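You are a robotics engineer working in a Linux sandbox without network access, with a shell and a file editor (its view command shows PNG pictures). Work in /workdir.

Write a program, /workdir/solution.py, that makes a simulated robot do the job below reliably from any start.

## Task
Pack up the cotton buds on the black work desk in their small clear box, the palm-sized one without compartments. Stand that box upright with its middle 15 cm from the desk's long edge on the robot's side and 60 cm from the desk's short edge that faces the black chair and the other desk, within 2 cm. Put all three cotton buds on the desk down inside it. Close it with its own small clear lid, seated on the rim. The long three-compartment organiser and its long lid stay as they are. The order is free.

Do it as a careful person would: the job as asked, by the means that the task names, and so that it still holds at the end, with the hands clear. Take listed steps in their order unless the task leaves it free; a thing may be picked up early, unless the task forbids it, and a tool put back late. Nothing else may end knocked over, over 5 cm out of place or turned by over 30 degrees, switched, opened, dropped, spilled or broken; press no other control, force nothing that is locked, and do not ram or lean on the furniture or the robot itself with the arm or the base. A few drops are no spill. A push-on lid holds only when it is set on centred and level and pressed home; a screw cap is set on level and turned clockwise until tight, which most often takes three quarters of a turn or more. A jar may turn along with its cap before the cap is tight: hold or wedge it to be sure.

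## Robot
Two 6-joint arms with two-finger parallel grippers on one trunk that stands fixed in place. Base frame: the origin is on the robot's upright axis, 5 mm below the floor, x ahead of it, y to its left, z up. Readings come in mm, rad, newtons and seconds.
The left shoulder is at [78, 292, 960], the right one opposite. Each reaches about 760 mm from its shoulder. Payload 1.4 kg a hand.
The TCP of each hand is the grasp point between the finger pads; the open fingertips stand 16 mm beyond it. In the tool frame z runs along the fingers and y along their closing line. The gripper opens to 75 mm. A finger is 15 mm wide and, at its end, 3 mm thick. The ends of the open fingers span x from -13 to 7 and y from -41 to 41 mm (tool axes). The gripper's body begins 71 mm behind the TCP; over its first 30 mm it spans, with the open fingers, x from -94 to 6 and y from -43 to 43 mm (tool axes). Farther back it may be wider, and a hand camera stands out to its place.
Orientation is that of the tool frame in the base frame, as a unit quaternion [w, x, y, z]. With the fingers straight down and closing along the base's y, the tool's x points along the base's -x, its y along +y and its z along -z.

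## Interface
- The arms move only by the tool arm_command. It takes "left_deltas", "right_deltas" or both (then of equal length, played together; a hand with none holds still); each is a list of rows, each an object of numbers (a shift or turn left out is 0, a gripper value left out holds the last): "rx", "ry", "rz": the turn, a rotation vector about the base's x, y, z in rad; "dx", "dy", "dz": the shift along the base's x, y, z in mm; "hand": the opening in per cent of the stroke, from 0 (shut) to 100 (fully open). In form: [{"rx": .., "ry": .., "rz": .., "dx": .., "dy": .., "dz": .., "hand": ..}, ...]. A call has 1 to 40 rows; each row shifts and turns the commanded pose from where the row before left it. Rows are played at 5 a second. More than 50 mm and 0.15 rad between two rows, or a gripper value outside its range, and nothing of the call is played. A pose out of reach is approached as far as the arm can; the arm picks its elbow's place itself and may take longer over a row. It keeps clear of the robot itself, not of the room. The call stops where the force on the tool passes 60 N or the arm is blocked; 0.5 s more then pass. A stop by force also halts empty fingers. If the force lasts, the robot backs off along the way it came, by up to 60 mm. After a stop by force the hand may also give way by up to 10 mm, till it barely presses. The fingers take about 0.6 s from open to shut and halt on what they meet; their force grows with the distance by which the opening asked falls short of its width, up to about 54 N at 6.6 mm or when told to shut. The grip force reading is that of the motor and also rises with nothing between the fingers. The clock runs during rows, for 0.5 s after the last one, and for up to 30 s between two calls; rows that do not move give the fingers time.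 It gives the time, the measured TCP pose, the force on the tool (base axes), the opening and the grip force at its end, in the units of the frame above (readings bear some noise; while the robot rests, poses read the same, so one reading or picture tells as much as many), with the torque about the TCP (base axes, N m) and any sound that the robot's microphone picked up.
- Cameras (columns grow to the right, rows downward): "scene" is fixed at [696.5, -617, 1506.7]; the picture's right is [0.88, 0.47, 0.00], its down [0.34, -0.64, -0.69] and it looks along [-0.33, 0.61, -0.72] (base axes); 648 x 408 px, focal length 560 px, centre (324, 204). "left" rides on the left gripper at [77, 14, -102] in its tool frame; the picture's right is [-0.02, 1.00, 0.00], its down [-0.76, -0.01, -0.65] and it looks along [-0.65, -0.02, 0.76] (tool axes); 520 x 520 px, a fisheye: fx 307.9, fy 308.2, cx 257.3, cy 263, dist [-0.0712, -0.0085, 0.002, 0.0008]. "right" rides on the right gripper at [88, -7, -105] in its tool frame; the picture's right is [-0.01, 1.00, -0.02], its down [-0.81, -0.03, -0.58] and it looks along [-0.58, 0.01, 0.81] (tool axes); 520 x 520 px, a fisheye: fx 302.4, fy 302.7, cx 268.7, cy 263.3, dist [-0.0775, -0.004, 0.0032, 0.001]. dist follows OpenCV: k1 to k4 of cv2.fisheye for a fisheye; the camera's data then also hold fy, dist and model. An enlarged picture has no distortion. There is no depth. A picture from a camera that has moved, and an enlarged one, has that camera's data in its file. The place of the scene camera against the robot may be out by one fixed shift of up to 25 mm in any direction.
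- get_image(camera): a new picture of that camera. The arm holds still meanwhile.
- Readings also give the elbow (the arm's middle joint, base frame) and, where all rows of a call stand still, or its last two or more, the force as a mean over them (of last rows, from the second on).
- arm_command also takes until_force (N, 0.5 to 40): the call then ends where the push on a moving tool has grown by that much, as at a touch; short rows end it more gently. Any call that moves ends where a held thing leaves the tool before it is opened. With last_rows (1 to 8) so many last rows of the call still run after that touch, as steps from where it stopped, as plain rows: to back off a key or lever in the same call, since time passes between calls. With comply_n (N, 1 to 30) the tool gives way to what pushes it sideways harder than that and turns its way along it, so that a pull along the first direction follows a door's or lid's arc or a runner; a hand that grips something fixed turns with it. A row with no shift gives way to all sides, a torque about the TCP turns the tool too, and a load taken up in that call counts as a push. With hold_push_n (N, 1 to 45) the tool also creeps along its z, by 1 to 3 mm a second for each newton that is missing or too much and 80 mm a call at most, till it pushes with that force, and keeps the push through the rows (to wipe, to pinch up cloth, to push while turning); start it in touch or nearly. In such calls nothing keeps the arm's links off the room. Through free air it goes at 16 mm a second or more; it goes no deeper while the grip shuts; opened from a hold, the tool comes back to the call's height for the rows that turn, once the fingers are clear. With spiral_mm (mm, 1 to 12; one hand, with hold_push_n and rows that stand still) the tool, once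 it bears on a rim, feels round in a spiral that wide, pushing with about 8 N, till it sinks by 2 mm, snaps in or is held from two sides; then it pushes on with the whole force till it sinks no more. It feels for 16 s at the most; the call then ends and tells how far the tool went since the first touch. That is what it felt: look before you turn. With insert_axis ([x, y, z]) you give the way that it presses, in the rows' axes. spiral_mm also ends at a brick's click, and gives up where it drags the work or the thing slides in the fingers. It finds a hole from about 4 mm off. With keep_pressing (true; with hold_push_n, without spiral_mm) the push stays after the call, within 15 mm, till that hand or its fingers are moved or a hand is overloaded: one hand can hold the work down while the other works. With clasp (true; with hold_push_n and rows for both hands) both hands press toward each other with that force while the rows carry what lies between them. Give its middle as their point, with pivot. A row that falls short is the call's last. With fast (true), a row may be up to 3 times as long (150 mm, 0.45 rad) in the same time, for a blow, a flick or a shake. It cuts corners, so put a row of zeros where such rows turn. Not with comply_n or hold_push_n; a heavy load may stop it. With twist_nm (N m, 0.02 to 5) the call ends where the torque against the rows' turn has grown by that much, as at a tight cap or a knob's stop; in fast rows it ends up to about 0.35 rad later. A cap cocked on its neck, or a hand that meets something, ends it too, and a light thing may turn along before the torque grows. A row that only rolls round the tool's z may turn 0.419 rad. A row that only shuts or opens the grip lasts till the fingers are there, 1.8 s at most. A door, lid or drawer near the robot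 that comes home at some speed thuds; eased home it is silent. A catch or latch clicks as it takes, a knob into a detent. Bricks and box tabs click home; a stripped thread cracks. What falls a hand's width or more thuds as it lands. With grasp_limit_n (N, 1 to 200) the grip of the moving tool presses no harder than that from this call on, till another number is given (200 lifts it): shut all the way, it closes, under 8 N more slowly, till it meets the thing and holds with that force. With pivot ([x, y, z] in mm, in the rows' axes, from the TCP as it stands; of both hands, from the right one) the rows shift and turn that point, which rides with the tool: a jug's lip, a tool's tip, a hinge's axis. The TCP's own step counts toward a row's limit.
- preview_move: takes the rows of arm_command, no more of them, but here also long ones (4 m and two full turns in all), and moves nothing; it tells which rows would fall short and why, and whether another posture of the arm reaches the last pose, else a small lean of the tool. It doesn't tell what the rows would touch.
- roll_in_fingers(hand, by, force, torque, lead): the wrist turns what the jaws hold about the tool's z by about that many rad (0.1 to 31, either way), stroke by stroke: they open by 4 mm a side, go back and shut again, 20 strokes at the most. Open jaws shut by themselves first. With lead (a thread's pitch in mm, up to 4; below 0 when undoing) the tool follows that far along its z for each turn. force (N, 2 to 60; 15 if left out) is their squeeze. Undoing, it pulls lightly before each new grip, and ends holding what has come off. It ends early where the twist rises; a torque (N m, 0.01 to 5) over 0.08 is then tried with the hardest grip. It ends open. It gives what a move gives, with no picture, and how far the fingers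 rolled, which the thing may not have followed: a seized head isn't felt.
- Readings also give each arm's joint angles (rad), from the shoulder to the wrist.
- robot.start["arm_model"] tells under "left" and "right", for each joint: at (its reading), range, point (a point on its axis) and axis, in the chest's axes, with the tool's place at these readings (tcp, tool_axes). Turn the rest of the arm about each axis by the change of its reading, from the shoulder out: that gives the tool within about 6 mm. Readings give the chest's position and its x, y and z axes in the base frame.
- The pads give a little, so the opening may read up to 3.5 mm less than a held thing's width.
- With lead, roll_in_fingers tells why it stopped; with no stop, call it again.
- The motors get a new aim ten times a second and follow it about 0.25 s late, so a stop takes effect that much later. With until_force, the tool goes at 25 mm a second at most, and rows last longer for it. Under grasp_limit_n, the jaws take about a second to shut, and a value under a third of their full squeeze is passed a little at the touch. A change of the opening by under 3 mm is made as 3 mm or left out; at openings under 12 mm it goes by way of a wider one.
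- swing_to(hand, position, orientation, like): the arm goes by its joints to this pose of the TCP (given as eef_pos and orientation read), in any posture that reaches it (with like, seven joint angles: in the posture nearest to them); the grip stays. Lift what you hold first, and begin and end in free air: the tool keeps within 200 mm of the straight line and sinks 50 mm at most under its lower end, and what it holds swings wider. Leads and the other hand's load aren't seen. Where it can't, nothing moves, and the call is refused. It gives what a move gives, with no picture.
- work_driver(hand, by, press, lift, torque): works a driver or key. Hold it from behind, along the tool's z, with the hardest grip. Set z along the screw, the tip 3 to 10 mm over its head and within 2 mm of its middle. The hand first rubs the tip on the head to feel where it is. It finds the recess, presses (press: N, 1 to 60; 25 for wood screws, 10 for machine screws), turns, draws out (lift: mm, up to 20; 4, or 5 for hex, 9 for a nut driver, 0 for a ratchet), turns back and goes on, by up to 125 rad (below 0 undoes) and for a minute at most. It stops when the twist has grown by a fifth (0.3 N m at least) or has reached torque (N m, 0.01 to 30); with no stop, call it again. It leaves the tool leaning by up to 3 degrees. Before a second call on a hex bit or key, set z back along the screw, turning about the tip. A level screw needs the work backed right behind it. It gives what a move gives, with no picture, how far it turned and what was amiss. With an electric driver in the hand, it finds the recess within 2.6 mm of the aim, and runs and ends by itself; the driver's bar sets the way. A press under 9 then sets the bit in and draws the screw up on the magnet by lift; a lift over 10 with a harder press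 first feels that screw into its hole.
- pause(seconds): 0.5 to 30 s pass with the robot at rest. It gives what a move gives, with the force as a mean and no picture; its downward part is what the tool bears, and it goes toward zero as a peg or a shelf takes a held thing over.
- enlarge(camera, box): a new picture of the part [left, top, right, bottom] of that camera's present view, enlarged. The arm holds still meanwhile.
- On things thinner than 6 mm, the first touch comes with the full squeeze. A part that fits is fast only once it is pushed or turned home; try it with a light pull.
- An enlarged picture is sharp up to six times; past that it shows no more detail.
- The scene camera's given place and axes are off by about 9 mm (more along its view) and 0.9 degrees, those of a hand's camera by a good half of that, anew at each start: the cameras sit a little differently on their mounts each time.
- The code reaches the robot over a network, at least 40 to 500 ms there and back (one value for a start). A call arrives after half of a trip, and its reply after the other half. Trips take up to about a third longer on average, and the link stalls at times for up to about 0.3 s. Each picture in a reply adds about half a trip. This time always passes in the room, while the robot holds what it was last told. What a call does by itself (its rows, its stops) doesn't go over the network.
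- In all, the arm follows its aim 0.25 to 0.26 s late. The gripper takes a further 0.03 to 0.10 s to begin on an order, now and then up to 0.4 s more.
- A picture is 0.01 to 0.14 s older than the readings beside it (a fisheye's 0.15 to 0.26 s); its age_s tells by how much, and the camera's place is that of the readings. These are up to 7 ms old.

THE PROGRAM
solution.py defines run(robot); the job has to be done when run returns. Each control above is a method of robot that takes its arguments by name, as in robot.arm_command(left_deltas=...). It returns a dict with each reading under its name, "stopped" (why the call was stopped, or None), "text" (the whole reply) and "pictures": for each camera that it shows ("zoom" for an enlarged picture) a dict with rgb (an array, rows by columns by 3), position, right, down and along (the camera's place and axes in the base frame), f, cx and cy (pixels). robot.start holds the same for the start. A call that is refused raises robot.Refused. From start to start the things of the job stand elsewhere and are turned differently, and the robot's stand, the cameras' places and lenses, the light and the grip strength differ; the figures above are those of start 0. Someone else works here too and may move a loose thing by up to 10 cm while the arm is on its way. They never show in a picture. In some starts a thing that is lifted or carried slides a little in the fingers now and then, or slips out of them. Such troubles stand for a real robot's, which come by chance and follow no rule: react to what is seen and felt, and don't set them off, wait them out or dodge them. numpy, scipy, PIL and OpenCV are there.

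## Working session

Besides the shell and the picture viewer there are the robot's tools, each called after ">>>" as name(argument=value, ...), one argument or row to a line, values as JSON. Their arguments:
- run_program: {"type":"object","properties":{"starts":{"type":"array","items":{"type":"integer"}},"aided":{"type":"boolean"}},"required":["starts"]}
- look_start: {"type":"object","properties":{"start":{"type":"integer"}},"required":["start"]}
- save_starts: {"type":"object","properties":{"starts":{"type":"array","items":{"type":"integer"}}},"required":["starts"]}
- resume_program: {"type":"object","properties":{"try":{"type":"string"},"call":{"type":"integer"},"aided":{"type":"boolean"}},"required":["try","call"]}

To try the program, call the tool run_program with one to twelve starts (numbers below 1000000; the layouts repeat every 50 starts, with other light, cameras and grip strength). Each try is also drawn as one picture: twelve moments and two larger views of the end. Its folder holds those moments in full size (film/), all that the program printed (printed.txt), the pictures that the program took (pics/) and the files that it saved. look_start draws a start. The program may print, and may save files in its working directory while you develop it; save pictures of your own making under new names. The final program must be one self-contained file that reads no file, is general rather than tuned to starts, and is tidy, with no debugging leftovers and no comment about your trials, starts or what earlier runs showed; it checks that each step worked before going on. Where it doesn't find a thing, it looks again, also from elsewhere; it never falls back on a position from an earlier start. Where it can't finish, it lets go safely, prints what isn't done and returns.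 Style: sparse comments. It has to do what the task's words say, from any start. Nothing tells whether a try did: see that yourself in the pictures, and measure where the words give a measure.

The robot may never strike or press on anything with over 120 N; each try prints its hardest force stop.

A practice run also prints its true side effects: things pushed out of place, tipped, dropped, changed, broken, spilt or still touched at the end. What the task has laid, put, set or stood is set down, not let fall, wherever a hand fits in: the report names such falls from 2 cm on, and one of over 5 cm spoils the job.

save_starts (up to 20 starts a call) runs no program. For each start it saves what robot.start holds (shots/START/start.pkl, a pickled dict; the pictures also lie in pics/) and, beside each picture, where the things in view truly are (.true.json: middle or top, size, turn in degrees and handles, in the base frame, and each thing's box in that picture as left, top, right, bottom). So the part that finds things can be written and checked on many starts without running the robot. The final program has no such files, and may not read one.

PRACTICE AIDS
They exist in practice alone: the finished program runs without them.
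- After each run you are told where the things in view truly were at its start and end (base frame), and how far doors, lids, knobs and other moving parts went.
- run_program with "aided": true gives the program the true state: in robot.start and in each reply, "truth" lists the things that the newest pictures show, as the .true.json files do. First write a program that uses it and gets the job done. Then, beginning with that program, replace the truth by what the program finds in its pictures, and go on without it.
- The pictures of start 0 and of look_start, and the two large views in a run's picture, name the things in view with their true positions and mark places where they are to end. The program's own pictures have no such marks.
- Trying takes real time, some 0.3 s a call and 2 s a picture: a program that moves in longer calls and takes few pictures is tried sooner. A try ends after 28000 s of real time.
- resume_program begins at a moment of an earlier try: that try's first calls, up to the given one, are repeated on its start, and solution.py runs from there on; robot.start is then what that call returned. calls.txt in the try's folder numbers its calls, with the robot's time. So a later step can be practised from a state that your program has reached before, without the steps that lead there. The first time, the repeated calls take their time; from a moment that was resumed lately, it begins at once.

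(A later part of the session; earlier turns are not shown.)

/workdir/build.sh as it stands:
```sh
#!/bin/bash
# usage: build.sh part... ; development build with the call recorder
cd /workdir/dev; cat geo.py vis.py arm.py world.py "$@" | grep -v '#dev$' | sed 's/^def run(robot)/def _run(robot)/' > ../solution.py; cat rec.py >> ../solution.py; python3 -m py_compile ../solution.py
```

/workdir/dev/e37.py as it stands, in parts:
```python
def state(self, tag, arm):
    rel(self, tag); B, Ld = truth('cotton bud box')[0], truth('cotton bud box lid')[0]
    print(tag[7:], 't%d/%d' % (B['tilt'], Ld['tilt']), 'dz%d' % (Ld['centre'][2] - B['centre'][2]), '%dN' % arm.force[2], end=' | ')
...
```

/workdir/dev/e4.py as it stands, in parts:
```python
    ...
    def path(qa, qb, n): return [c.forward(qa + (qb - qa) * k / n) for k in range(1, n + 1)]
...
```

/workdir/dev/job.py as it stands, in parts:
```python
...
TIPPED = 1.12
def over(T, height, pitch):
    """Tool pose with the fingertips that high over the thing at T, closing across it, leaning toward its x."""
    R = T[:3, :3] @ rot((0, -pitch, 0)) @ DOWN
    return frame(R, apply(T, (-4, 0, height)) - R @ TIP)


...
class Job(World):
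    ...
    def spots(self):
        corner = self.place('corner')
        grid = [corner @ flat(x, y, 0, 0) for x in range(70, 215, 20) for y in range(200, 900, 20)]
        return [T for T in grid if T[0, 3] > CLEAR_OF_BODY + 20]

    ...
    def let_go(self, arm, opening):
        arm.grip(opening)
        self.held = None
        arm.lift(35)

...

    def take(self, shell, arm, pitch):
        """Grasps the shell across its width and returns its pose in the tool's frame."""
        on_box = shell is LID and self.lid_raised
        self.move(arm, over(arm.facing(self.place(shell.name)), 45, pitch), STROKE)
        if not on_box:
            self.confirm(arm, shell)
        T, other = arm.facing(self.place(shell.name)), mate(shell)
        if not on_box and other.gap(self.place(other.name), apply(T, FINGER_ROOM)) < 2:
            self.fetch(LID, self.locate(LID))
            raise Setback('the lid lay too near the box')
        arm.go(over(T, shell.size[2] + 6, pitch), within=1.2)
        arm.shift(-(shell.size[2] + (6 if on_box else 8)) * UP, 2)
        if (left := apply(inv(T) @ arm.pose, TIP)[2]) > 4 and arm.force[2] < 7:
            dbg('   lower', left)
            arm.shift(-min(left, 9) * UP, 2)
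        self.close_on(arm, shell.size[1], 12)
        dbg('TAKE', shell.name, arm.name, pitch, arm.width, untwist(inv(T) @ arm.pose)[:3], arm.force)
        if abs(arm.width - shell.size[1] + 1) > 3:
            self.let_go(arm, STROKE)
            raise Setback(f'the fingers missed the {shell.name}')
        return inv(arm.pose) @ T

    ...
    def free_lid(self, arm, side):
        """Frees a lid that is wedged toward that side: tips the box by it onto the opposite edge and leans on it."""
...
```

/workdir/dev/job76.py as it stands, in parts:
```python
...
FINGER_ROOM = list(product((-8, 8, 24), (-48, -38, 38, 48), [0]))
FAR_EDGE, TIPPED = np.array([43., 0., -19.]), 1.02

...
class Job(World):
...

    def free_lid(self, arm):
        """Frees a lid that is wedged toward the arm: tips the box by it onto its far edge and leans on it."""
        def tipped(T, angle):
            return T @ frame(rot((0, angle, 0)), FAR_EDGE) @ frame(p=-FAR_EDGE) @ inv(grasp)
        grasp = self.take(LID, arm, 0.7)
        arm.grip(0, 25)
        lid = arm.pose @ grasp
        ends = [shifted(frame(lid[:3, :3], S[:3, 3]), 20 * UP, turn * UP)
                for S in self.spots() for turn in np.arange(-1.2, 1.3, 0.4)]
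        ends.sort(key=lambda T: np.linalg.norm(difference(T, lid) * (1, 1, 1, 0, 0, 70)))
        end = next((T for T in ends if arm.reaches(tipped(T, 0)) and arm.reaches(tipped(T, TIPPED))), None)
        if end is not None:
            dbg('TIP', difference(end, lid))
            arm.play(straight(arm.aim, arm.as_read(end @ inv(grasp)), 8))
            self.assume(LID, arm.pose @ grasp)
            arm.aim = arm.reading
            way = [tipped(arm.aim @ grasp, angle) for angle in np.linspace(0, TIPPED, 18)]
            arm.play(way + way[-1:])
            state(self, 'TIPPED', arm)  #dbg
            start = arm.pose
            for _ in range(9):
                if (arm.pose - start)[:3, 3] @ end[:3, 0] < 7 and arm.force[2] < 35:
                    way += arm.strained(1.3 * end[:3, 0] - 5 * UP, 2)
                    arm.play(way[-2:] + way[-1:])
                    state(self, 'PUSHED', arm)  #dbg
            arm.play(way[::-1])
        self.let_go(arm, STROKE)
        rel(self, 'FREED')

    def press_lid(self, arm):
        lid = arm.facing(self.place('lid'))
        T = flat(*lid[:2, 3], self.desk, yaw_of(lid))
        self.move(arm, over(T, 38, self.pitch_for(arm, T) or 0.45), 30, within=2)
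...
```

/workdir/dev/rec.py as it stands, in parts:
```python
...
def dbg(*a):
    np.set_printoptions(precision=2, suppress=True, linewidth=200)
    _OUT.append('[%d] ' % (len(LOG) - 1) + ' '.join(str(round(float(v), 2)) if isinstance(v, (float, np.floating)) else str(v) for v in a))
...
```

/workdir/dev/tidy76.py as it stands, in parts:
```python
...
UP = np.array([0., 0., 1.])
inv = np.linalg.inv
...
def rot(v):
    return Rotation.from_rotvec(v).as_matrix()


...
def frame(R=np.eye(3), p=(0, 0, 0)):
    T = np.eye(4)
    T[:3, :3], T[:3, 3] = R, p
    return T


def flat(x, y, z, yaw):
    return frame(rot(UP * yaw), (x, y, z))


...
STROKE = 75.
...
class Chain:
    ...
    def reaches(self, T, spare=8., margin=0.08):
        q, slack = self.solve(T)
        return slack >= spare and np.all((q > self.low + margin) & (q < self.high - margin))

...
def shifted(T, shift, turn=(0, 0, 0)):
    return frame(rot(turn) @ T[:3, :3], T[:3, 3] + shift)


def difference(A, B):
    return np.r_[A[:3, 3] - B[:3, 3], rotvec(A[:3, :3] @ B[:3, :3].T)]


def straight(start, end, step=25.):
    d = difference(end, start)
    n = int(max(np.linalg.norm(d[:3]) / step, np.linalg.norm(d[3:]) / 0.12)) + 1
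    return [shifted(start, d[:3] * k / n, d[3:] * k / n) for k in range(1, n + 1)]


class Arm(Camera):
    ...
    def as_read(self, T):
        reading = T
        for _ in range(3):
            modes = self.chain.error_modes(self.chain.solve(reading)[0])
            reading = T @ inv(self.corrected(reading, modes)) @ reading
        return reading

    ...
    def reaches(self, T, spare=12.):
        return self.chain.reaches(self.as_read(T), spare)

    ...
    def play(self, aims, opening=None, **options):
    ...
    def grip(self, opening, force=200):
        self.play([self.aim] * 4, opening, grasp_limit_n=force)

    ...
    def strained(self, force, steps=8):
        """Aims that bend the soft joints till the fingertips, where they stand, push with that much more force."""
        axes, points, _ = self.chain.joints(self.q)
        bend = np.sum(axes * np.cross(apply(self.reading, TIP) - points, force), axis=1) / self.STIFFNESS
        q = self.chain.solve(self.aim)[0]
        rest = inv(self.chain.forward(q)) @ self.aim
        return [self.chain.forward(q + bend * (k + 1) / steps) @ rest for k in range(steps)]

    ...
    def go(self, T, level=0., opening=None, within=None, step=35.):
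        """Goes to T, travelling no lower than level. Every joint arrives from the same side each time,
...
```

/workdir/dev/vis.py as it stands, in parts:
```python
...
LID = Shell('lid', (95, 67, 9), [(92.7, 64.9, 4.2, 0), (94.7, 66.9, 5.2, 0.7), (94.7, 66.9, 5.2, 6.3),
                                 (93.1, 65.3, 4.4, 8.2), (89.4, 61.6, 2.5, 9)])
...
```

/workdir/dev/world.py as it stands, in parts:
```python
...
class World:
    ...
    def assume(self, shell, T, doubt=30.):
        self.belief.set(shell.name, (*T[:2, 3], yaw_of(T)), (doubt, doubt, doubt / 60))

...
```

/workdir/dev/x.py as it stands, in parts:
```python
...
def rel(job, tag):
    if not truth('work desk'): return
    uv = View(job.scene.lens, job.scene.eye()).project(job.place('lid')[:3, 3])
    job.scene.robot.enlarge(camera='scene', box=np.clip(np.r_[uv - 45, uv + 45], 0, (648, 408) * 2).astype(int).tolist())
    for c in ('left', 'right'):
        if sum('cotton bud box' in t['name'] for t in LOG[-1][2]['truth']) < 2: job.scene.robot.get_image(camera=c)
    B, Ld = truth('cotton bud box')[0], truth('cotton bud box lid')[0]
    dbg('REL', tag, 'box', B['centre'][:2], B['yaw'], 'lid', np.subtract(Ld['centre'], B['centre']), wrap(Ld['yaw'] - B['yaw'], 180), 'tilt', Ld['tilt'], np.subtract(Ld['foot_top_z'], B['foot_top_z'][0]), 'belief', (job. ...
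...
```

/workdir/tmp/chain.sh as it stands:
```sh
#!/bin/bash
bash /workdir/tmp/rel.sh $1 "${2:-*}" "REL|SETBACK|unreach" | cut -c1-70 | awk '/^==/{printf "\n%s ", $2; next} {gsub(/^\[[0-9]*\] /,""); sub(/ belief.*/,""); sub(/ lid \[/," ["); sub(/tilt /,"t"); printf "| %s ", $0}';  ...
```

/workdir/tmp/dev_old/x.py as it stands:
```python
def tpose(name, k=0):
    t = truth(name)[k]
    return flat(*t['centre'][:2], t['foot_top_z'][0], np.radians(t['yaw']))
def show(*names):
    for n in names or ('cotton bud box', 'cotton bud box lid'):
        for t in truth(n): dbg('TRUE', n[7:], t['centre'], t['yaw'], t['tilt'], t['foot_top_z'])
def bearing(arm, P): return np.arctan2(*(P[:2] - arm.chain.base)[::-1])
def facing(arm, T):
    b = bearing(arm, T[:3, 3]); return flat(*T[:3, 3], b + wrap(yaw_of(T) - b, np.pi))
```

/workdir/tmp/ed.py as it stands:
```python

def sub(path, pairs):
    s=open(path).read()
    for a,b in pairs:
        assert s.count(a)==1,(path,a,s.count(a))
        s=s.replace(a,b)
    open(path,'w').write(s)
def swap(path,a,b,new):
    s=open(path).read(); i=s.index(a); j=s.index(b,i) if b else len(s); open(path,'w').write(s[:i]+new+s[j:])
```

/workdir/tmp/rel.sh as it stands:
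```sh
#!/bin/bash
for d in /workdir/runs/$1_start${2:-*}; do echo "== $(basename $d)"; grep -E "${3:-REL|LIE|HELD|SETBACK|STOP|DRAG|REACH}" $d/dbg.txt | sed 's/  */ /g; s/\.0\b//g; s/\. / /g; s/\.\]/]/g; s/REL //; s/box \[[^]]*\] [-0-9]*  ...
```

```bash
cd /workdir && cat tmp/chain.sh; cat tmp/seg.sh; grep -n "BOX = \|LID = \|SEATED\b.*=\|FLOOR.*=" dev/*.py | grep -v "job\|tidy\|67" | head; for r in 052_start121 058_start101 072_start327 058_start117 058_start51 071_start261 083_start300; do echo == $r; ls runs/$r | tr '\n' ' '; echo; grep -h "REL\| ON " runs/$r/*.txt | sed 's/belief.*//' | head -8 | cut -c1-170; done
```

```text
#!/bin/bash
bash /workdir/tmp/rel.sh $1 "${2:-*}" "REL|SETBACK|unreach" | cut -c1-70 | awk '/^==/{printf "\n%s ", $2; next} {gsub(/^\[[0-9]*\] /,""); sub(/ belief.*/,""); sub(/ lid \[/," ["); sub(/tilt /,"t"); printf "| %s ", $0}'; echo
#!/bin/bash
awk -F'[][]' -v a=$2 -v b=$3 '$2>=a && $2<=b' /workdir/runs/$1/dbg.txt | grep -vE "${4:-\] go |misfit|lift|wood}" | sed 's/  */ /g; s/\.0\b//g' | cut -c1-150
dev/vis.py:88:BOX = Shell('box', (88, 60, 20), [(85.6, 57.6, 2.8, 0), (88, 60, 4, 1.2), (88, 60, 4, 18.8), (85.6, 57.6, 2.8, 20)])
dev/world.py:9:FLOOR, SEATED = 4., 15.
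== 052_start121
calls.txt dbg.txt film film.png log.pkl pics printed.txt solution.py views.pkl 
[195] ON [-3.48  3.97 19.55  0.21  0.06 -0.22] [ 1.2 -0.8  2.3]
[196] REL ON box [415.0, 158.0] -3.0 lid [-4.  4. 14.] 0.0 tilt 0 [20. 29.] 
[199] REL FREE box [415.0, 158.0] -3.0 lid [-5.  2. 14.] 0.0 tilt 6 [14. 34.] 
[204] REL NUDGE box [409.0, 120.0] 0.0 lid [-5.  0. 12.] -1.0 tilt 4 [14. 30.] 
[209] REL NUDGE box [451.0, 118.0] -2.0 lid [-6.  0. 12.] -1.0 tilt 4 [14. 30.] 
[222] REL PRESSED box [451.0, 118.0] -2.0 lid [-5.  0. 12.] 0.0 tilt 3 [14. 29.] 
[235] REL NUDGE box [489.0, 117.0] -1.0 lid [-5.  0. 12.] -1.0 tilt 3 [14. 29.] 
[253] REL TIPPED box [458.0, 141.0] 44.0 lid [ 6.  5. 11.] -1.0 tilt 54 [12. 95.] 
== 058_start101
calls.txt dbg.txt film film.png log.pkl pics printed.txt solution.py views.pkl 
[160] ON [-3.72 -3.34 20.04  0.14 -0.18 -0.  ] [-2.3  0.4  0.9]
[163] REL FREE box [363.0, 2.0] 0.0 lid [-3. -4. 14.] 1.0 tilt 6 [14. 35.] 
[169] REL NUDGE box [363.0, 36.0] 3.0 lid [-4.  0. 12.] 0.0 tilt 3 [15. 30.] 
[228] REL TIPPED box [393.0, 9.0] -17.0 lid [ 7. -3. 10.] 1.0 tilt 54 [12. 97.] 
[230] REL PUSHED box [393.0, 8.0] -17.0 lid [ 7. -2. 11.] 1.0 tilt 54 [11. 96.] 
[232] REL PUSHED box [393.0, 8.0] -17.0 lid [ 7. -3. 10.] 1.0 tilt 54 [11. 96.] 
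[234] REL PUSHED box [393.0, 8.0] -18.0 lid [ 7. -3. 10.] 1.0 tilt 54 [11. 95.] 
[236] REL PUSHED box [393.0, 7.0] -19.0 lid [ 7. -3. 11.] 1.0 tilt 53 [11. 94.] 
== 072_start327
calls.txt dbg.txt film film.png log.pkl pics printed.txt solution.py views.pkl 
[221] ON [-3.32 -2.94 20.24  0.03 -0.09  0.11] [0.1 0.5 2.4]
[224] REL FREE box [475.0, -132.0] 5.0 lid [-3. -4. 15.] 0.0 tilt 6 [15. 35.] 
[229] REL NUDGE box [471.0, -92.0] 5.0 lid [-4.  0. 13.] 0.0 tilt 3 [15. 30.] 
[243] REL NUDGE box [507.0, -89.0] 3.0 lid [-4.  0. 13.] 0.0 tilt 3 [15. 30.] 
[250] REL PRESSED box [508.0, -89.0] 3.0 lid [-4.  0. 12.] 1.0 tilt 3 [15. 30.] 
[263] REL NUDGE box [551.0, -88.0] 0.0 lid [-4.  0. 12.] 0.0 tilt 3 [15. 30.] 
[271] REL PRESSED box [553.0, -88.0] 0.0 lid [-5.  0. 12.] 1.0 tilt 3 [15. 30.] 
[318] REL TIPPED box [506.0, -223.0] -69.0 lid [ 3. -7. 10.] -1.0 tilt 54 [12. 95.] 
== 058_start117
calls.txt dbg.txt film film.png log.pkl pics printed.txt solution.py views.pkl 
[186] ON [-3.06  2.54 23.94 -0.67 -0.02  0.01] [0.  0.2 3. ]
[189] REL FREE box [366.0, 6.0] 6.0 lid [-2.  5. 14.] 0.0 tilt 6 [14. 34.] 
[194] REL NUDGE box [371.0, -28.0] 6.0 lid [-4.  0. 12.] 0.0 tilt 3 [14. 29.] 
[207] REL NUDGE box [415.0, -23.0] 7.0 lid [-3. -1. 12.] -1.0 tilt 3 [14. 29.] 
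[214] REL PRESSED box [415.0, -23.0] 7.0 lid [-3.  0. 12.] 0.0 tilt 3 [14. 29.] 
[227] REL NUDGE box [457.0, -17.0] 9.0 lid [-3.  0. 12.] -1.0 tilt 3 [14. 29.] 
[234] REL PRESSED box [458.0, -17.0] 8.0 lid [-3.  0. 12.] 0.0 tilt 3 [14. 29.] 
[272] REL TIPPED box [449.0, 15.0] 52.0 lid [5. 6. 9.] -1.0 tilt 55 [10. 93.] 
== 058_start51
calls.txt dbg.txt film film.png log.pkl pics printed.txt solution.py views.pkl 
[149] ON [-2.79 -3.25 20.39  0.03  0.15  0.01] [0.7 1.  1.8]
[152] REL FREE box [365.0, 0.0] 0.0 lid [-3. -3. 14.] 0.0 tilt 6 [14. 35.] 
[157] REL NUDGE box [363.0, 34.0] 3.0 lid [-4.  0. 12.] 1.0 tilt 3 [15. 30.] 
[212] REL TIPPED box [394.0, 8.0] -15.0 lid [ 8. -3. 10.] 1.0 tilt 54 [11. 96.] 
[214] REL PUSHED box [394.0, 8.0] -15.0 lid [ 8. -3. 10.] 1.0 tilt 55 [10. 96.] 
[216] REL PUSHED box [395.0, 7.0] -15.0 lid [ 8. -2. 10.] 1.0 tilt 55 [10. 96.] 
[218] REL PUSHED box [395.0, 6.0] -16.0 lid [ 9. -3.  7.] 1.0 tilt 55 [ 8. 93.] 
[220] REL PUSHED box [393.0, 5.0] -17.0 lid [ 8. -3.  5.] 0.0 tilt 55 [ 5. 90.] 
== 071_start261
calls.txt dbg.txt film film.png log.pkl pics printed.txt solution.py views.pkl 
[153] REL NUDGE box [471.0, 100.0] 2.0 lid [-19. -11.  13.] -2.0 tilt 7 [12. 34.] 
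[168] REL NUDGE box [477.0, 131.0] -8.0 lid [-20.   2.  11.] 0.0 tilt 4 [13. 29.] 
[177] REL PRESSED box [477.0, 131.0] -8.0 lid [-20.   2.  11.] 0.0 tilt 4 [13. 29.] 
[237] REL NUDGE box [494.0, 128.0] 60.0 lid [-1. -2. 12.] 1.0 tilt 3 [14. 29.] 
[248] REL PRESSED box [494.0, 128.0] 60.0 lid [-1. -2. 12.] 1.0 tilt 3 [14. 29.] 
[292] REL TIPPED box [494.0, 128.0] 60.0 lid [-1. -2. 12.] 1.0 tilt 3 [14. 29.] 
[296] REL PUSHED box [494.0, 128.0] 60.0 lid [-1. -2. 12.] 1.0 tilt 3 [14. 29.] 
[300] REL PUSHED box [494.0, 128.0] 60.0 lid [-1. -2. 12.] 1.0 tilt 3 [14. 29.] 
== 083_start300
calls.txt dbg.txt film film.png log.pkl pics printed.txt solution.py views.pkl 
```

```bash
cd /workdir && ls runs | tail -60 | tr '\n' ' '; cat args.txt; grep -n "def lie_of_lid" -A48 dev/world.py
```

```text
076_start423 076_start425 076_start429 077_start30 077_start31 077_start32 077_start33 077_start34 077_start35 077_start36 077_start37 077_start38 077_start39 078_start40 078_start41 078_start42 078_start43 078_start44 078_start45 078_start46 078_start47 078_start48 078_start49 079_start42 080_start42 081_start42 082_start42 083_start101 083_start117 083_start121 083_start300 083_start302 083_start304 083_start308 083_start309 083_start312 083_start327 083_start42 083_start51 084_start42 085_start42 086_start300 087_start51 088_start101 089_start121 090_start300 091_start51 092_start121 093_start51 094_start121 095_start302 096_start121 097_start121 098_start42 099_start101 100_start300 101_start42 102_start300 103_start42 104_start300 078_start42@366:080_start42 072_start327@309 058_start117@264 058_start101@217 058_start51@204 052_start121@243 055_start51@143 070_start218@384 083_start300@126 083_start302@404 071_start261@206
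 094_start121@303:052_start121
269:    def lie_of_lid(self, arm):
270-        """Whether the lid lies level on its seat, and the ends and long sides toward which it slopes down."""
271-        fits = {score: self.place('lid') for roll in ROLLS if self.peer(self.place('lid')[:3, 3], 190, roll, arm)
272-                and (score := self.sight(arm, LID, 6)) and self.lid_raised}
273-        if not fits:
274-            raise Setback('the lid was lost from sight')
275-        seen = [T for score, T in fits.items() if score > max(fits) - 0.08]
276-        normal, middle = np.median(seen, axis=0)[:3, 2:].T
277-        slope = np.median([np.ptp(apply(T, LID.footprint)[:, 2]) for T in seen])
278-        self.assume(LID, frame(seen[-1][:3, :3], middle), 3)
279-        ground = flat(*middle[:2], self.desk, yaw_of(seen[-1]))
280-        self.lid_rest = inv(ground) @ frame(rot(np.cross(UP, normal)) @ ground[:3, :3], middle)
281-        dbg('LIE', slope, self.lid_rest[2, 3], normal * 57)
282-        ends, sides = ([d for d in (axis, -axis) if d @ normal > 0.03] for axis in ground[:3, :2].T)
283-        seated = len(fits) > 1 and slope < 2.8 and self.lid_rest[2, 3] < SEATED + 3 and not ends + sides
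284-        return seated, ends, sides
```

```bash
cd /workdir && for r in 096_start121 097_start121 098_start42 099_start101 100_start300; do echo == $r; grep -h "STATE\|TIP \|TAKE\|SETBACK" runs/$r/dbg.txt | sed 's/  */ /g; s/\.0\b//g' | cut -c1-170 | head -16; done; sed -n '/def free_lid/,/def press_lid/p' runs/100_start300/solution.py
```

```text
== 096_start121
== 097_start121
[16] TAKE lid left 0.1 66.7 [ 0.46 0.04 14.45] [-1.2 0.2 0.2]
[17] TIP [-1. 0. 0.] [-0.45 0.42 4.79 -0. -0. 0. ]
== 098_start42
[16] TAKE lid left 0.75 66.7 [-11.42 -0.2 14.62] [-1. -0.7 1.3]
[17] TIP [ 1. -0. -0.] [-58.52 9.19 2.51 0. 0. 0.8 ]
== 099_start101
[54] TAKE lid right 0.1 66.6 [-0.66 -0.31 14.32] [0.1 0.9 1.4]
[57] SETBACK the box was moved
[74] TAKE lid right 0.75 66.6 [-10.56 1.7 15.77] [-0.1 1. 2. ]
[75] TIP [ 1. -0. -0.] [ 4.81 8.63 1.2 -0. 0. -0.8 ]
== 100_start300
[16] TAKE lid right 0.75 66.6 [-11.2 -0.25 14.97] [0.4 0.6 2.2]
[17] TIP [ 1. -0. -0.] [ 9.95 -2.14 2.61 -0. -0. -1.2 ]
[37] SETBACK stopped in row 3 (right hand): the force on the tool passed its limit at 128 N (the readings are from after the stop); the commanded pose is now the measured
    def free_lid(self, arm, side):
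        """Frees a lid that is wedged toward that side: tips the box by it onto the opposite edge and leans on it."""
        def tipped(T, angle):
            return T @ frame(rot(angle * np.cross(UP, ahead)), edge) @ frame(p=-edge) @ inv(grasp)
        ahead = np.round(-side @ arm.facing(self.place('lid'))[:3, :3])
        edge = (ahead / 2 - UP) * (BOX.size - (2, 2, 1))
        grasp = self.take(LID, arm, 0.75 if ahead[0] > 0 else self.pitch_for(arm, self.place('lid')) or 0.35)
        arm.grip(0, 25)
        lid = arm.pose @ grasp
        ends = [shifted(frame(lid[:3, :3], S[:3, 3]), 20 * UP, turn * UP)
                for S in self.spots() for turn in np.arange(-1.2, 1.3, 0.4)]
        ends.sort(key=lambda T: np.linalg.norm(difference(T, lid) * (1, 1, 1, 0, 0, 70)))
        end = next((T for T in ends if arm.reaches(tipped(T, 0)) and arm.reaches(tipped(T, TIPPED))), None)
        if end is not None:
            dbg('TIP', ahead, difference(end, lid))
            arm.play(straight(arm.aim, arm.as_read(end @ inv(grasp)), 8))
            self.assume(LID, arm.pose @ grasp)
            arm.aim = arm.reading
            way = [tipped(arm.aim @ grasp, angle) for angle in np.linspace(0, TIPPED, 18)]
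            arm.play(way + way[-1:])
            state(self, 'TIPPED', arm)  #dbg
            start, lengthwise = arm.pose, ahead[0] * end[:3, 0]
            for _ in range(10):
                given = (arm.pose - start)[:3, 3] @ lengthwise
                if given < 8 and arm.force[2] < 38:
                    way += arm.strained((0.9 - given / 4) * lengthwise - 5 * UP, 2)
                    arm.play(way[-2:] + way[-1:])
                    state(self, 'PUSHED %.1f' % ((arm.pose - start)[:3, 3] @ end[:3, :3] @ ahead), arm)  #dbg
            arm.play(way[::-1])
        self.let_go(arm, STROKE)
        rel(self, 'FREED')

    def press_lid(self, arm):
```

```bash
cd /workdir; for r in 097_start121 098_start42 099_start101 100_start300; do echo == $r; head -c 900 runs/$r/printed.txt; echo; done; cat dev/rec.py; cat dev/e38.py; diff <(cat dev/tidy76.py) solution.py && echo same
```

```text
== 097_start121
 t62/62 dz4 1N | 0.6 t62/62 dz5 5N | 1.7 t62/62 dz5 10N | 2.2 t63/63 dz5 13N | 2.2 t63/63 dz4 17N | 1.8 t63/63 dz4 22N | 2.3 t62/62 dz4 26N | 1.6 t61/61 dz4 28N | 0.6 t60/60 dz4 31N | 0.3 t59/59 dz5 35N | Traceback (most recent call last):
  File "<frozen runpy>", line 203, in _run_module_as_main
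  File "<frozen runpy>", line 88, in _run_code
  File "solution.py", line 1765, in run
    try: _run(Rec(robot, old))
         ~~~~^^^^^^^^^^^^^^^^^
  File "solution.py", line 1722, in _run
    job.free_lid(arm, arm.facing(job.place('lid'))[:3, 0] * (1, 1, 0))
    ~~~~~~~~~~~~^^^^^^^^^^^^^^^^^^^^^^^^^^^^^^^^^^^^^^^^^^^^^^^^^^^^^^
  File "solution.py", line 1584, in free_lid
    arm.play(way[-2:] + way[-1:])
    ~~~~~~~~^^^^^^^^^^^^^^^^^^^^^
  File "solution.py", line 756, in play
    r
== 098_start42
LIE False [[-1.  -0.1 -0. ]] []
 t64/61 dz9 0N | 0.8 t65/62 dz9 3N | 1.9 t65/62 dz9 6N | 2.5 t65/62 dz9 10N | 2.4 t66/62 dz9 13N | 3.1 t66/63 dz9 18N | 2.8 t66/63 dz9 22N | 1.9 t66/63 dz8 27N | 0.8 t66/63 dz8 29N | 0.9 t66/63 dz5 32N | 1.2 t66/63 dz5 37N | LIE True [] []
CLOSED
[17] TIP [ 1. -0. -0.] [-58.52 9.19 2.51 0. 0. 0.8 ]
[44] REL FREED 49 lid [ 0. 1. 12.] 0 tilt 2 [15. 28.] 
[52] REL PRESSED 50 lid [ 0. 1. 10.] 0 tilt 0 [15. 24.] 

== 099_start101
LIE False [[-1. -0. -0.]] []
LIE False [[-1. -0. -0.]] []
LIE False [[-1. -0. -0.]] []
LIE False [[-1. -0. -0.]] []
 t64/61 dz9 1N | 1.4 t64/61 dz9 7N | 2.0 t65/61 dz10 10N | 2.3 t65/61 dz9 15N | 2.6 t64/61 dz5 17N | 1.4 t63/61 dz5 21N | 0.6 t62/60 dz5 26N | -2.6 t58/58 dz5 28N | -3.2 t55/55 dz6 31N | 7.4 t6/7 dz10 28N | 6.1 t6/6 dz10 31N | LIE True [] []
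CLOSED
[12] DRAG left 0.1 0 [351.77 49.75] [369.46 16.11]
[34] REL NUDGE 1 lid [-4. 0. 12.] 1 tilt 3 [15. 30.] 
[41] REL PRESSED 1 lid [-5. 0. 12.] 1 tilt 3 [15. 29.] 
[57] SETBACK the box was moved
[75] TIP [ 1. -0. -0.] [ 4.81 8.63 1.2 -0. 0. -0.8 ]
[102] REL FREED -43 lid [ 0. -1. 10.] 0 tilt 0 [15. 24.] 
[110] REL PRESSED -43 lid [ 0. 0. 10.] 0 tilt 0 [15. 24.] 

== 100_start300
LIE False [[-1. -0. -0.]] []
 t63/59 dz14 3N | 1.9 t63/60 dz13 6N | 3.0 t63/60 dz13 11N | 3.2 t63/60 dz14 16N | 3.1 t63/60 dz13 22N | 2.5 t63/59 dz14 26N | 0.7 t58/55 dz10 30N | 0.6 t57/54 dz9 29N | 0.4 t54/51 dz6 32N | LIE True [] []
LIE True [] []
CLOSED
[17] TIP [ 1. -0. -0.] [ 9.95 -2.14 2.61 -0. -0. -1.2 ]
[37] SETBACK stopped in row 3 (right hand): the force on the tool passed its limit at 128 N (the readings are from after the stop); the commanded pose is now the measured one
[58] REL PRESSED 8 lid [ 0. 0. 10.] 0 tilt 0 [15. 24.] 



import pickle as _pickle, os as _os
LOG = []
_OUT = []
VIEWS = []
def dbg(*a):
    np.set_printoptions(precision=2, suppress=True, linewidth=200)
    _OUT.append('[%d] ' % (len(LOG) - 1) + ' '.join(str(round(float(v), 2)) if isinstance(v, (float, np.floating)) else str(v) for v in a))
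class EndOfLog(BaseException): pass
class Rec:
    def __init__(s, robot, old=()):
        s.r = robot; s.old = old; s.start = old[0][2] if old else robot.start
        s.Refused = robot.Refused if robot else RuntimeError; LOG.append(('start', {}, s.start))
    def __getattr__(s, n):
        def f(**k):
            if len(LOG) < len(s.old):
                m, _, out = s.old[len(LOG)]
                if m != n: dbg('REPLAY DIFFERS', n, m); raise EndOfLog
            elif s.r is None: raise EndOfLog
            else: out = getattr(s.r, n)(**k)
            LOG.append((n, k, out))
            if out.get('stopped'): dbg('STOP', out['stopped'])
            if 'out of reach' in out['text']: dbg('REACH', [l for l in out['text'].split('\n') if 'out of reach' in l][0][:260])
            return out
        return f
def truth(name):
    for n, k, r in LOG[::-1]:
        t = [t for t in r.get('truth', []) if t['name'] == name]
        if t: return t
    return []
def offline(name):
    del LOG[:], _OUT[:], VIEWS[:]
    try: _run(Rec(None, _pickle.load(open('/workdir/runs/%s/log.pkl' % name, 'rb'))))
    except EndOfLog: pass
    return _OUT
def run(robot):
    old = ()
    if robot.start['t'] > 0.5 and open('/workdir/resume.txt').read().strip():
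        name, call = open('/workdir/resume.txt').read().split()
        old = _pickle.load(open('/workdir/runs/%s/log.pkl' % name, 'rb'))[:int(call) + 1]
    try: _run(Rec(robot, old))
    finally:
        _pickle.dump(LOG, open('log.pkl', 'wb')); _pickle.dump(dict(VIEWS), open('views.pkl', 'wb')); open('dbg.txt', 'w').write('\n'.join(_OUT) + '\n')
def _run(robot):
    job = borrowed(robot)
    arm = job.locate(LID, job.worker); job.lie_of_lid(arm)
    job.free_lid(arm, arm.facing(job.place('lid'))[:3, 0] * (1, 1, 0))
    print('\n'.join(l.split('belief')[0] for l in _OUT if re.search('TIP |FREE|TAKE|SETBACK|DRAG', l)))
same
```

```bash
cd /workdir && cp dev/job.py dev/job104.py && cp dev/job76.py dev/job.py && python3 - <<'E'
import sys; sys.path.insert(0,'tmp')
from ed import sub
src=open('dev/job.py').read()
a=src.index('    def free_lid'); b=src.index('    def press_lid')
print(src[a:b])
new='''    def free_lid(self, arm):
        """Frees a lid that is wedged toward the arm: tips the box by it onto its far edge and leans on it."""
        def tipped(T, angle):
            return T @ frame(rot((0, angle, 0)), FAR_EDGE) @ frame(p=-FAR_EDGE) @ inv(grasp)
        grasp = self.take(LID, arm, 0.93, 16)
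        arm.grip(0, 35)
        lid = arm.pose @ grasp
        ends = [shifted(frame(lid[:3, :3], S[:3, 3]), 20 * UP, turn * UP)
                for S in self.spots() for turn in np.arange(-1.2, 1.3, 0.4)]
        ends.sort(key=lambda T: np.linalg.norm(difference(T, lid) * (1, 1, 1, 0, 0, 70)))
        end = next((T for T in ends if arm.reaches(tipped(T, 0)) and arm.reaches(tipped(T, TIPPED))), None)
        if end is not None:
            dbg('TIP', difference(end, lid))
            arm.play(straight(arm.aim, arm.as_read(end @ inv(grasp)), 8))
            self.assume(LID, arm.pose @ grasp)
            arm.aim = arm.reading
            way = [tipped(arm.aim @ grasp, angle) for angle in np.linspace(0, TIPPED, 18)]
            arm.play(way + way[-1:])
            state(self, 'TIPPED', arm)  #dbg
            start = arm.pose
            for k in range(10):
                before = arm.pose
                way += arm.strained((start - before)[:3, 3] * (.3, .3, 0) - 5 * UP, 2)
                arm.play(way[-2:] + way[-1:])
                state(self, 'PUSHED %.1f %.1f' % ((arm.pose - start)[:2, 3] @ end[:2, 0], (arm.pose - before)[2, 3]), arm)  #dbg
                if arm.force[2] > 33 or np.linalg.norm((arm.pose - start)[:2, 3]) > 6 or k > 1 and (before - arm.pose)[2, 3] > 3:
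                    break
            arm.play(way[::-1])
        self.let_go(arm, STROKE)
        rel(self, 'FREED')

'''
open('dev/job.py','w').write(src[:a]+new+src[b:])
sub('dev/job.py',[("np.array([43., 0., -19.]), 1.02","np.array([43., 0., -19.]), 1.3"),
("    def take(self, shell, arm, pitch):\n        \"\"\"Grasps the shell across its width and returns its pose in the tool's frame.\"\"\"",
 "    def take(self, shell, arm, pitch, behind=0):\n        \"\"\"Grasps the shell across its width, that far behind its middle, and returns its pose in the tool's frame.\"\"\""),
("arm.go(over(T, shell.size[2] + 6, pitch), within=1.2)","arm.go(over(T @ flat(-behind, 0, 0, 0), shell.size[2] + 6, pitch), within=1.2)")])
E
./build.sh x.py job.py e37.py
```

```text
    def free_lid(self, arm):
        """Frees a lid that is wedged toward the arm: tips the box by it onto its far edge and leans on it."""
        def tipped(T, angle):
            return T @ frame(rot((0, angle, 0)), FAR_EDGE) @ frame(p=-FAR_EDGE) @ inv(grasp)
        grasp = self.take(LID, arm, 0.7)
        arm.grip(0, 25)
        lid = arm.pose @ grasp
        ends = [shifted(frame(lid[:3, :3], S[:3, 3]), 20 * UP, turn * UP)
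                for S in self.spots() for turn in np.arange(-1.2, 1.3, 0.4)]
        ends.sort(key=lambda T: np.linalg.norm(difference(T, lid) * (1, 1, 1, 0, 0, 70)))
        end = next((T for T in ends if arm.reaches(tipped(T, 0)) and arm.reaches(tipped(T, TIPPED))), None)
        if end is not None:
            dbg('TIP', difference(end, lid))
            arm.play(straight(arm.aim, arm.as_read(end @ inv(grasp)), 8))
            self.assume(LID, arm.pose @ grasp)
            arm.aim = arm.reading
            way = [tipped(arm.aim @ grasp, angle) for angle in np.linspace(0, TIPPED, 18)]
            arm.play(way + way[-1:])
            state(self, 'TIPPED', arm)  #dbg
            start = arm.pose
            for _ in range(9):
                if (arm.pose - start)[:3, 3] @ end[:3, 0] < 7 and arm.force[2] < 35:
                    way += arm.strained(1.3 * end[:3, 0] - 5 * UP, 2)
                    arm.play(way[-2:] + way[-1:])
                    state(self, 'PUSHED', arm)  #dbg
            arm.play(way[::-1])
        self.let_go(arm, STROKE)
        rel(self, 'FREED')
```

>>> resume_program(
  try="078_start42",
  call=366,
  aided=true,
)

```text
start 42: the program ran to its end; ended at 1082 s after 58 calls; force stops 0; side effects: none; picture: runs/105_start42/film.png
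truly, at the start (base frame, mm): cotton bud box middle [425.0, -257.0, 763.0], turned -3.0 degrees; work desk top [736.0, 31.0, 753.0], turned -91.0 degrees; cotton bud middle [553.0, 216.0, 755.0], turned -42.0 degrees; cotton bud middle [412.0, -52.0, 755.0], turned 125.0 degrees; cotton bud middle [646.0, 118.0, 755.0], turned -170.0 degrees; cotton bud box lid middle [654.0, -6.0, 758.0], turned 2.0 degrees
truly, at the end (base frame, mm): cotton bud box middle [467.0, 168.0, 763.0], turned 50.0 degrees; work desk top [736.0, 31.0, 753.0], turned -91.0 degrees; cotton bud middle [480.0, 163.0, 759.0], turned 50.0 degrees; cotton bud middle [459.0, 181.0, 759.0], turned 50.0 degrees; cotton bud middle [468.0, 173.0, 759.0], turned -130.0 degrees; cotton bud box lid middle [467.0, 168.0, 773.0], turned 50.0 degrees; practice tile middle [678.0, 318.0, 758.0], turned -50.0 degrees; pink bead pouch middle [814.0, -48.0, 757.0]; sixty second key middle [706.0, 486.0, 843.0], slid to -0.0 (shut 0.0, open 2.0); clear box lid middle [883.0, 109.0, 760.0], turned -93.0 degrees
truly, parts that move: thirty second key slides from 0 (shut) to 2 (open) mm: -0 at the start, -0 to -0 on the way, -0 at the end; sixty second key slides from 0 (shut) to 2 (open) mm: -0 at the start, -0 to -0 on the way, -0 at the end
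LIE False [[-1.  -0.1 -0. ]] []
 t75/72 dz7 0N | 0.1 -11.7 t75/72 dz8 1N | 0.2 -1.1 t75/72 dz7 4N | 0.1 -1.7 t75/72 dz7 9N | 0.1 -1.1 t76/72 dz7 13N | 0.3 -1.0 t76/73 dz7 17N | 0.3 -1.3 t77/73 dz7 21N | -1.1 -1.9 t77/73 dz6 25N | -1.6 -2.6 t77/74 dz6 29N | -2.5 -7.0 t77/74 dz3 31N | LIE True [] []
CLOSED
[17] TIP [-58.77 9.29 2.71 0. 0. 0.8 ]
[42] REL FREED 49 lid [ 1. 0. 12.] 0 tilt 3 [15. 29.] 
[50] REL PRESSED 50 lid [ 0. 0. 10.] 0 tilt 0 [15. 24.]
```

>>> resume_program(
  try="083_start300",
  call=126,
  aided=true,
)

```text
start 300: the program ran to its end; ended at 430 s after 51 calls; force stops 0; side effects: none; picture: runs/106_start300/film.png
truly, at the start (base frame, mm): cotton bud box middle [475.0, -127.0, 765.0], turned 4.0 degrees; work desk top [731.0, 139.0, 755.0], turned -87.0 degrees; cotton bud middle [407.0, 264.0, 757.0], turned -177.0 degrees; cotton bud middle [415.0, -27.0, 757.0], turned -77.0 degrees; cotton bud middle [514.0, 349.0, 757.0], turned 104.0 degrees; cotton bud box lid middle [588.0, -124.0, 760.0], turned -56.0 degrees
truly, at the end (base frame, mm): cotton bud box middle [498.0, -166.0, 765.0], turned -69.0 degrees; work desk top [731.0, 139.0, 755.0], turned -87.0 degrees; cotton bud middle [407.0, 264.0, 757.0], turned -177.0 degrees; cotton bud middle [415.0, -27.0, 757.0], turned -77.0 degrees; cotton bud middle [514.0, 349.0, 757.0], turned 104.0 degrees; cotton bud box lid middle [498.0, -165.0, 775.0], turned -68.0 degrees; nail sticker sheet middle [758.0, -225.0, 756.0], its own corners [[737.0, -272.0, 755.0], [798.0, -257.0, 755.0], [778.0, -178.0, 755.0], [718.0, -192.0, 755.0]], 100% lying open; black bead pouch middle [843.0, -157.0, 762.0]; beige cloth middle [807.0, -366.0, 761.0],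 its own corners [[889.0, -281.0, 763.0], [882.0, -295.0, 766.0], [883.0, -320.0, 770.0], [885.0, -280.0, 760.0]], 26% lying open; empty film wrapper middle [848.0, -66.0, 758.0], its own corners [[809.0, -54.0, 760.0], [811.0, -76.0, 755.0], [885.0, -78.0, 760.0], [886.0, -56.0, 756.0]], 87% lying open; silver stud pouch middle [824.0, -8.0, 758.0]; gold stud pouch middle [880.0, -244.0, 759.0]; pearl bead pouch middle [884.0, -128.0, 758.0]; practice tile middle [598.0, 454.0, 760.0], turned 40.0 degrees; pink bead pouch middle [815.0, 67.0, 758.0]
LIE False [[-1. -0. -0.]] []
 t73/69 dz12 1N | 0.3 -0.7 t73/69 dz12 8N | 0.1 -1.0 t73/70 dz12 10N | 0.7 -0.6 t74/70 dz12 16N | 0.7 -0.8 t74/70 dz12 21N | 0.6 -2.3 t74/70 dz11 25N | -0.3 -9.2 t73/70 dz4 26N | LIE True [] []
CLOSED
[17] TIP [ 11.43 -42.63 2.64 0. -0. -1.2 ]
[36] REL FREED -69 lid [ 0. 0. 12.] 1 tilt 3 [15. 29.] 
[43] REL PRESSED -69 lid [ 0. 1. 10.] 1 tilt 0 [15. 25.]
```

>>> resume_program(
  try="058_start101",
  call=217,
  aided=true,
)

```text
start 101: the program ran to its end; ended at 1093 s after 201 calls; force stops 0; side effects: none; picture: runs/107_start101/film.png
truly, at the start (base frame, mm): cotton bud box middle [401.0, -124.0, 768.0], turned -3.0 degrees; work desk top [652.0, 47.0, 758.0], turned -91.0 degrees; cotton bud middle [428.0, 196.0, 760.0], turned -139.0 degrees; cotton bud middle [357.0, -3.0, 760.0], turned 64.0 degrees; cotton bud middle [586.0, 70.0, 760.0], turned 91.0 degrees; cotton bud box lid middle [582.0, -150.0, 763.0], turned 29.0 degrees; practice tile middle [559.0, 397.0, 763.0], turned -18.0 degrees; nail sticker sheet middle [658.0, -317.0, 759.0], its own corners [[635.0, -363.0, 758.0], [696.0, -352.0, 758.0], [681.0, -271.0, 758.0], [620.0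, -283.0, 758.0]], 100% lying open
truly, at the end (base frame, mm): cotton bud box middle [444.0, -24.0, 768.0], turned -50.0 degrees; work desk top [652.0, 47.0, 758.0], turned -91.0 degrees; cotton bud middle [432.0, -40.0, 764.0], turned 132.0 degrees; cotton bud middle [454.0, -22.0, 764.0], turned -50.0 degrees; cotton bud middle [442.0, -31.0, 764.0], turned 130.0 degrees; cotton bud box lid middle [443.0, -25.0, 778.0], turned -50.0 degrees; pink bead pouch middle [731.0, -30.0, 761.0]; silver stud pouch middle [737.0, -105.0, 761.0]; empty film wrapper middle [757.0, -164.0, 761.0], its own corners [[719.0, -150.0, 763.0], [719.0, -172.0, 758.0], [794.0, -178.0, 763.0], [796.0, -156.0, 759.0]], 87% lying open; nail sticker sheet middle [658.0, -317.0, 759.0], its own corners [[635.0, -363.0, 758.0], [696.0, -352.0, 758.0], [681.0, -271.0, 758.0], [620.0, -283.0, 758.0]], 100% lying open; practice tile middle [559.0, 397.0, 763.0], turned -18.0 degrees; black bead pouch middle [747.0, -255.0, 765.0]; sixty second key middle [616.0, 502.0, 848.0], slid to -0.0 (shut 0.0, open 2.0); pearl bead pouch middle [789.0, -228.0, 761.0]; thirty second key middle [617.0, 586.0, 848.0], slid to -0.0 (shut 0.0, open 2.0); clear box lid middle [800.0, 141.0, 764.0], turned -89.0 degrees
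truly, parts that move: sixty second key slides from 0 (shut) to 2 (open) mm: -0 at the start, -0 to -0 on the way, -0 at the end; thirty second key slides from 0 (shut) to 2 (open) mm: -0 at the start, -0 to -0 on the way, -0 at the end
LIE False [[-1. -0. -0.]] []
LIE False [[-1. -0. -0.]] []
LIE False [[-1. -0. -0.]] []
LIE False [[-1. -0. -0.]] []
 t75/72 dz8 2N | 0.0 -1.8 t75/72 dz7 5N | 0.0 -1.6 t75/72 dz7 11N | 0.2 -3.8 t76/73 dz5 14N | LIE False [[-0.7  0.7 -0. ]] []
LIE False [[-0.7  0.7 -0. ]] []
LIE False [[-0.7  0.7 -0. ]] []
 t74/71 dz4 1N | 0.4 -2.0 t75/72 dz5 6N | 0.0 -1.6 t75/72 dz4 10N | -0.9 -2.9 t75/72 dz4 15N | -1.0 -1.3 t75/72 dz3 20N | -1.0 -2.7 t76/73 dz3 24N | -1.4 -1.1 t76/73 dz3 28N | -1.7 -5.1 t76/73 dz3 30N | LIE True [] []
CLOSED
[12] DRAG left 0.1 0 [351.91 49.72] [369.57 16.08]
[34] REL NUDGE 1 lid [-4. 0. 12.] 1 tilt 3 [15. 30.] 
[43] REL PRESSED 1 lid [-4. 0. 12.] 1 tilt 3 [15. 29.] 
[59] SETBACK the box was moved
[77] TIP [ 5.03 -5.78 1.39 0. -0. -0.8 ]
[90] REL FREED -47 lid [-1. 1. 12.] 1 tilt 3 [15. 29.] 
[100] REL PRESSED -47 lid [-1. 1. 12.] 1 tilt 3 [15. 29.] 
[116] REL NUDGE -48 lid [-1. 1. 12.] 0 tilt 3 [15. 29.] 
[125] REL PRESSED -48 lid [-1. 1. 12.] 0 tilt 3 [15. 29.] 
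[144] SETBACK the box was moved
[163] TIP [-7.32 4.12 1.79 -0. 0. 0. ]
[184] REL FREED -50 lid [ 0. 0. 12.] 1 tilt 3 [15. 29.] 
[193] REL PRESSED -50 lid [-1. -1. 10.] 0 tilt 0 [15. 24.]
```

>>> resume_program(
  try="052_start121",
  call=243,
  aided=true,
)

```text
start 121: the program ran to its end; ended at 702 s after 51 calls; force stops 0; side effects: none; picture: runs/108_start121/film.png
truly, at the start (base frame, mm): cotton bud box middle [442.0, -271.0, 768.0], turned -5.0 degrees; work desk top [699.0, 34.0, 758.0], turned -93.0 degrees; cotton bud middle [409.0, 229.0, 760.0], turned 145.0 degrees; cotton bud middle [368.0, -177.0, 760.0], turned -118.0 degrees; cotton bud middle [576.0, 229.0, 760.0], turned 117.0 degrees; cotton bud box lid middle [631.0, 31.0, 762.0], turned -153.0 degrees
truly, at the end (base frame, mm): cotton bud box middle [410.0, 120.0, 768.0], turned 43.0 degrees; work desk top [699.0, 34.0, 758.0], turned -93.0 degrees; cotton bud middle [425.0, 111.0, 764.0], turned -142.0 degrees; cotton bud middle [402.0, 136.0, 764.0], turned -137.0 degrees; cotton bud middle [410.0, 126.0, 764.0], turned -139.0 degrees; cotton bud box lid middle [410.0, 120.0, 777.0], turned -137.0 degrees; practice tile middle [639.0, 346.0, 763.0], turned -40.0 degrees; pink bead pouch middle [775.0, -47.0, 761.0]
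LIE False [[-1.  0.  0.]] []
 t73/70 dz8 4N | 0.7 -0.7 t73/70 dz8 8N | 0.0 -0.8 t74/70 dz9 11N | 0.4 -0.5 t74/70 dz9 17N | 0.2 -0.7 t74/71 dz8 22N | -0.3 -1.7 t74/71 dz7 26N | 0.4 -5.0 t74/71 dz4 28N | LIE True [] []
CLOSED
[17] TIP [-73.09 -0.92 2.61 0. -0. 0.8 ]
[36] REL FREED 43 lid [ 0. 0. 12.] 0 tilt 3 [15. 29.] 
[43] REL PRESSED 43 lid [0. 0. 9.] 0 tilt 0 [15. 24.]
```

```bash
cd /workdir && python3 - <<'E'
import sys; sys.path.insert(0,'tmp')
from ed import sub
sub('dev/job.py',[("np.linalg.norm((arm.pose - start)[:2, 3]) > 6 or k > 1 and (before - arm.pose)[2, 3] > 3:","np.linalg.norm((arm.pose - start)[:2, 3]) > 5 or k > 1 and (before - arm.pose)[2, 3] > 4.5:"),
("'PUSHED %.1f %.1f' % ((arm.pose - start)[:2, 3] @ end[:2, 0], ","'PUSHED %.1f %.1f %.1f' % (*((arm.pose - start)[:2, 3] @ end[:2, :2]), ")])
E
./build.sh x.py job.py e37.py
```

```text
(no output)
```

>>> resume_program(
  try="072_start327",
  call=309,
  aided=true,
)

```text
start 327: the program ran to its end; ended at 948 s after 54 calls; force stops 0; side effects: none; picture: runs/109_start327/film.png
truly, at the start (base frame, mm): cotton bud box middle [520.0, -187.0, 769.0], turned 11.0 degrees; work desk top [729.0, 129.0, 760.0], turned -84.0 degrees; cotton bud middle [464.0, 349.0, 762.0], turned 126.0 degrees; cotton bud middle [386.0, 57.0, 762.0], turned 88.0 degrees; cotton bud middle [676.0, 253.0, 762.0], turned 48.0 degrees; cotton bud box lid middle [582.0, -16.0, 764.0], turned -17.0 degrees; practice tile middle [663.0, 465.0, 764.0], turned -9.0 degrees
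truly, at the end (base frame, mm): cotton bud box middle [490.0, -169.0, 769.0], turned -68.0 degrees; work desk top [729.0, 129.0, 760.0], turned -84.0 degrees; cotton bud middle [475.0, -180.0, 766.0], turned 115.0 degrees; cotton bud middle [501.0, -169.0, 766.0], turned -68.0 degrees; cotton bud middle [487.0, -175.0, 766.0], turned -67.0 degrees; cotton bud box lid middle [490.0, -169.0, 779.0], turned -69.0 degrees; nail sticker sheet middle [776.0, -233.0, 760.0], its own corners [[758.0, -281.0, 760.0], [817.0, -263.0, 760.0], [793.0, -184.0, 760.0], [734.0, -202.0, 760.0]], 100% lying open; black bead pouch middle [857.0, -160.0, 766.0]; beige cloth middle [832.0, -371.0, 765.0], its own corners [[910.0, -281.0, 768.0], [904.0, -296.0, 770.0], [905.0, -321.0, 774.0], [906.0, -281.0, 764.0]], 26% lying open; silver stud pouch middle [830.0, -13.0, 763.0]; empty film wrapper middle [857.0, -69.0, 762.0], its own corners [[818.0, -59.0, 764.0], [820.0, -81.0, 760.0], [895.0, -79.0, 764.0], [894.0, -57.0, 760.0]], 87% lying open; gold stud pouch middle [898.0, -246.0, 763.0]; pearl bead pouch middle [896.0, -129.0, 763.0]; pink bead pouch middle [816.0, 61.0, 763.0]; sixty second key middle [641.0, 577.0, 849.0], slid to -0.0 (shut 0.0, open 2.0); thirty second key middle [632.0, 660.0, 849.0], slid to -0.0 (shut 0.0, open 2.0)
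truly, parts that move: sixty second key slides from 0 (shut) to 2 (open) mm: -0 at the start, -0 to -0 on the way, -0 at the end; thirty second key slides from 0 (shut) to 2 (open) mm: -0 at the start, -0 to -0 on the way, -0 at the end
LIE False [[-1. -0. -0.]] []
 t72/69 dz8 3N | 0.7 0.3 -1.4 t72/69 dz8 7N | 1.5 0.2 -0.8 t73/69 dz8 11N | 0.5 0.9 -0.9 t73/70 dz8 16N | -0.2 0.9 -0.7 t74/70 dz8 21N | -0.0 0.1 -4.5 t73/70 dz4 23N | -0.0 -0.5 -1.9 t73/70 dz4 26N | -0.7 -1.9 -5.0 t73/70 dz4 31N | LIE True [] []
CLOSED
[17] TIP [-42.02 24.92 3.15 -0. 0. -1.2 ]
[38] REL FREED -68 lid [ 0. 0. 12.] -1 tilt 3 [15. 30.] 
[46] REL PRESSED -68 lid [ 0. 0. 10.] -1 tilt 0 [15. 25.]
```

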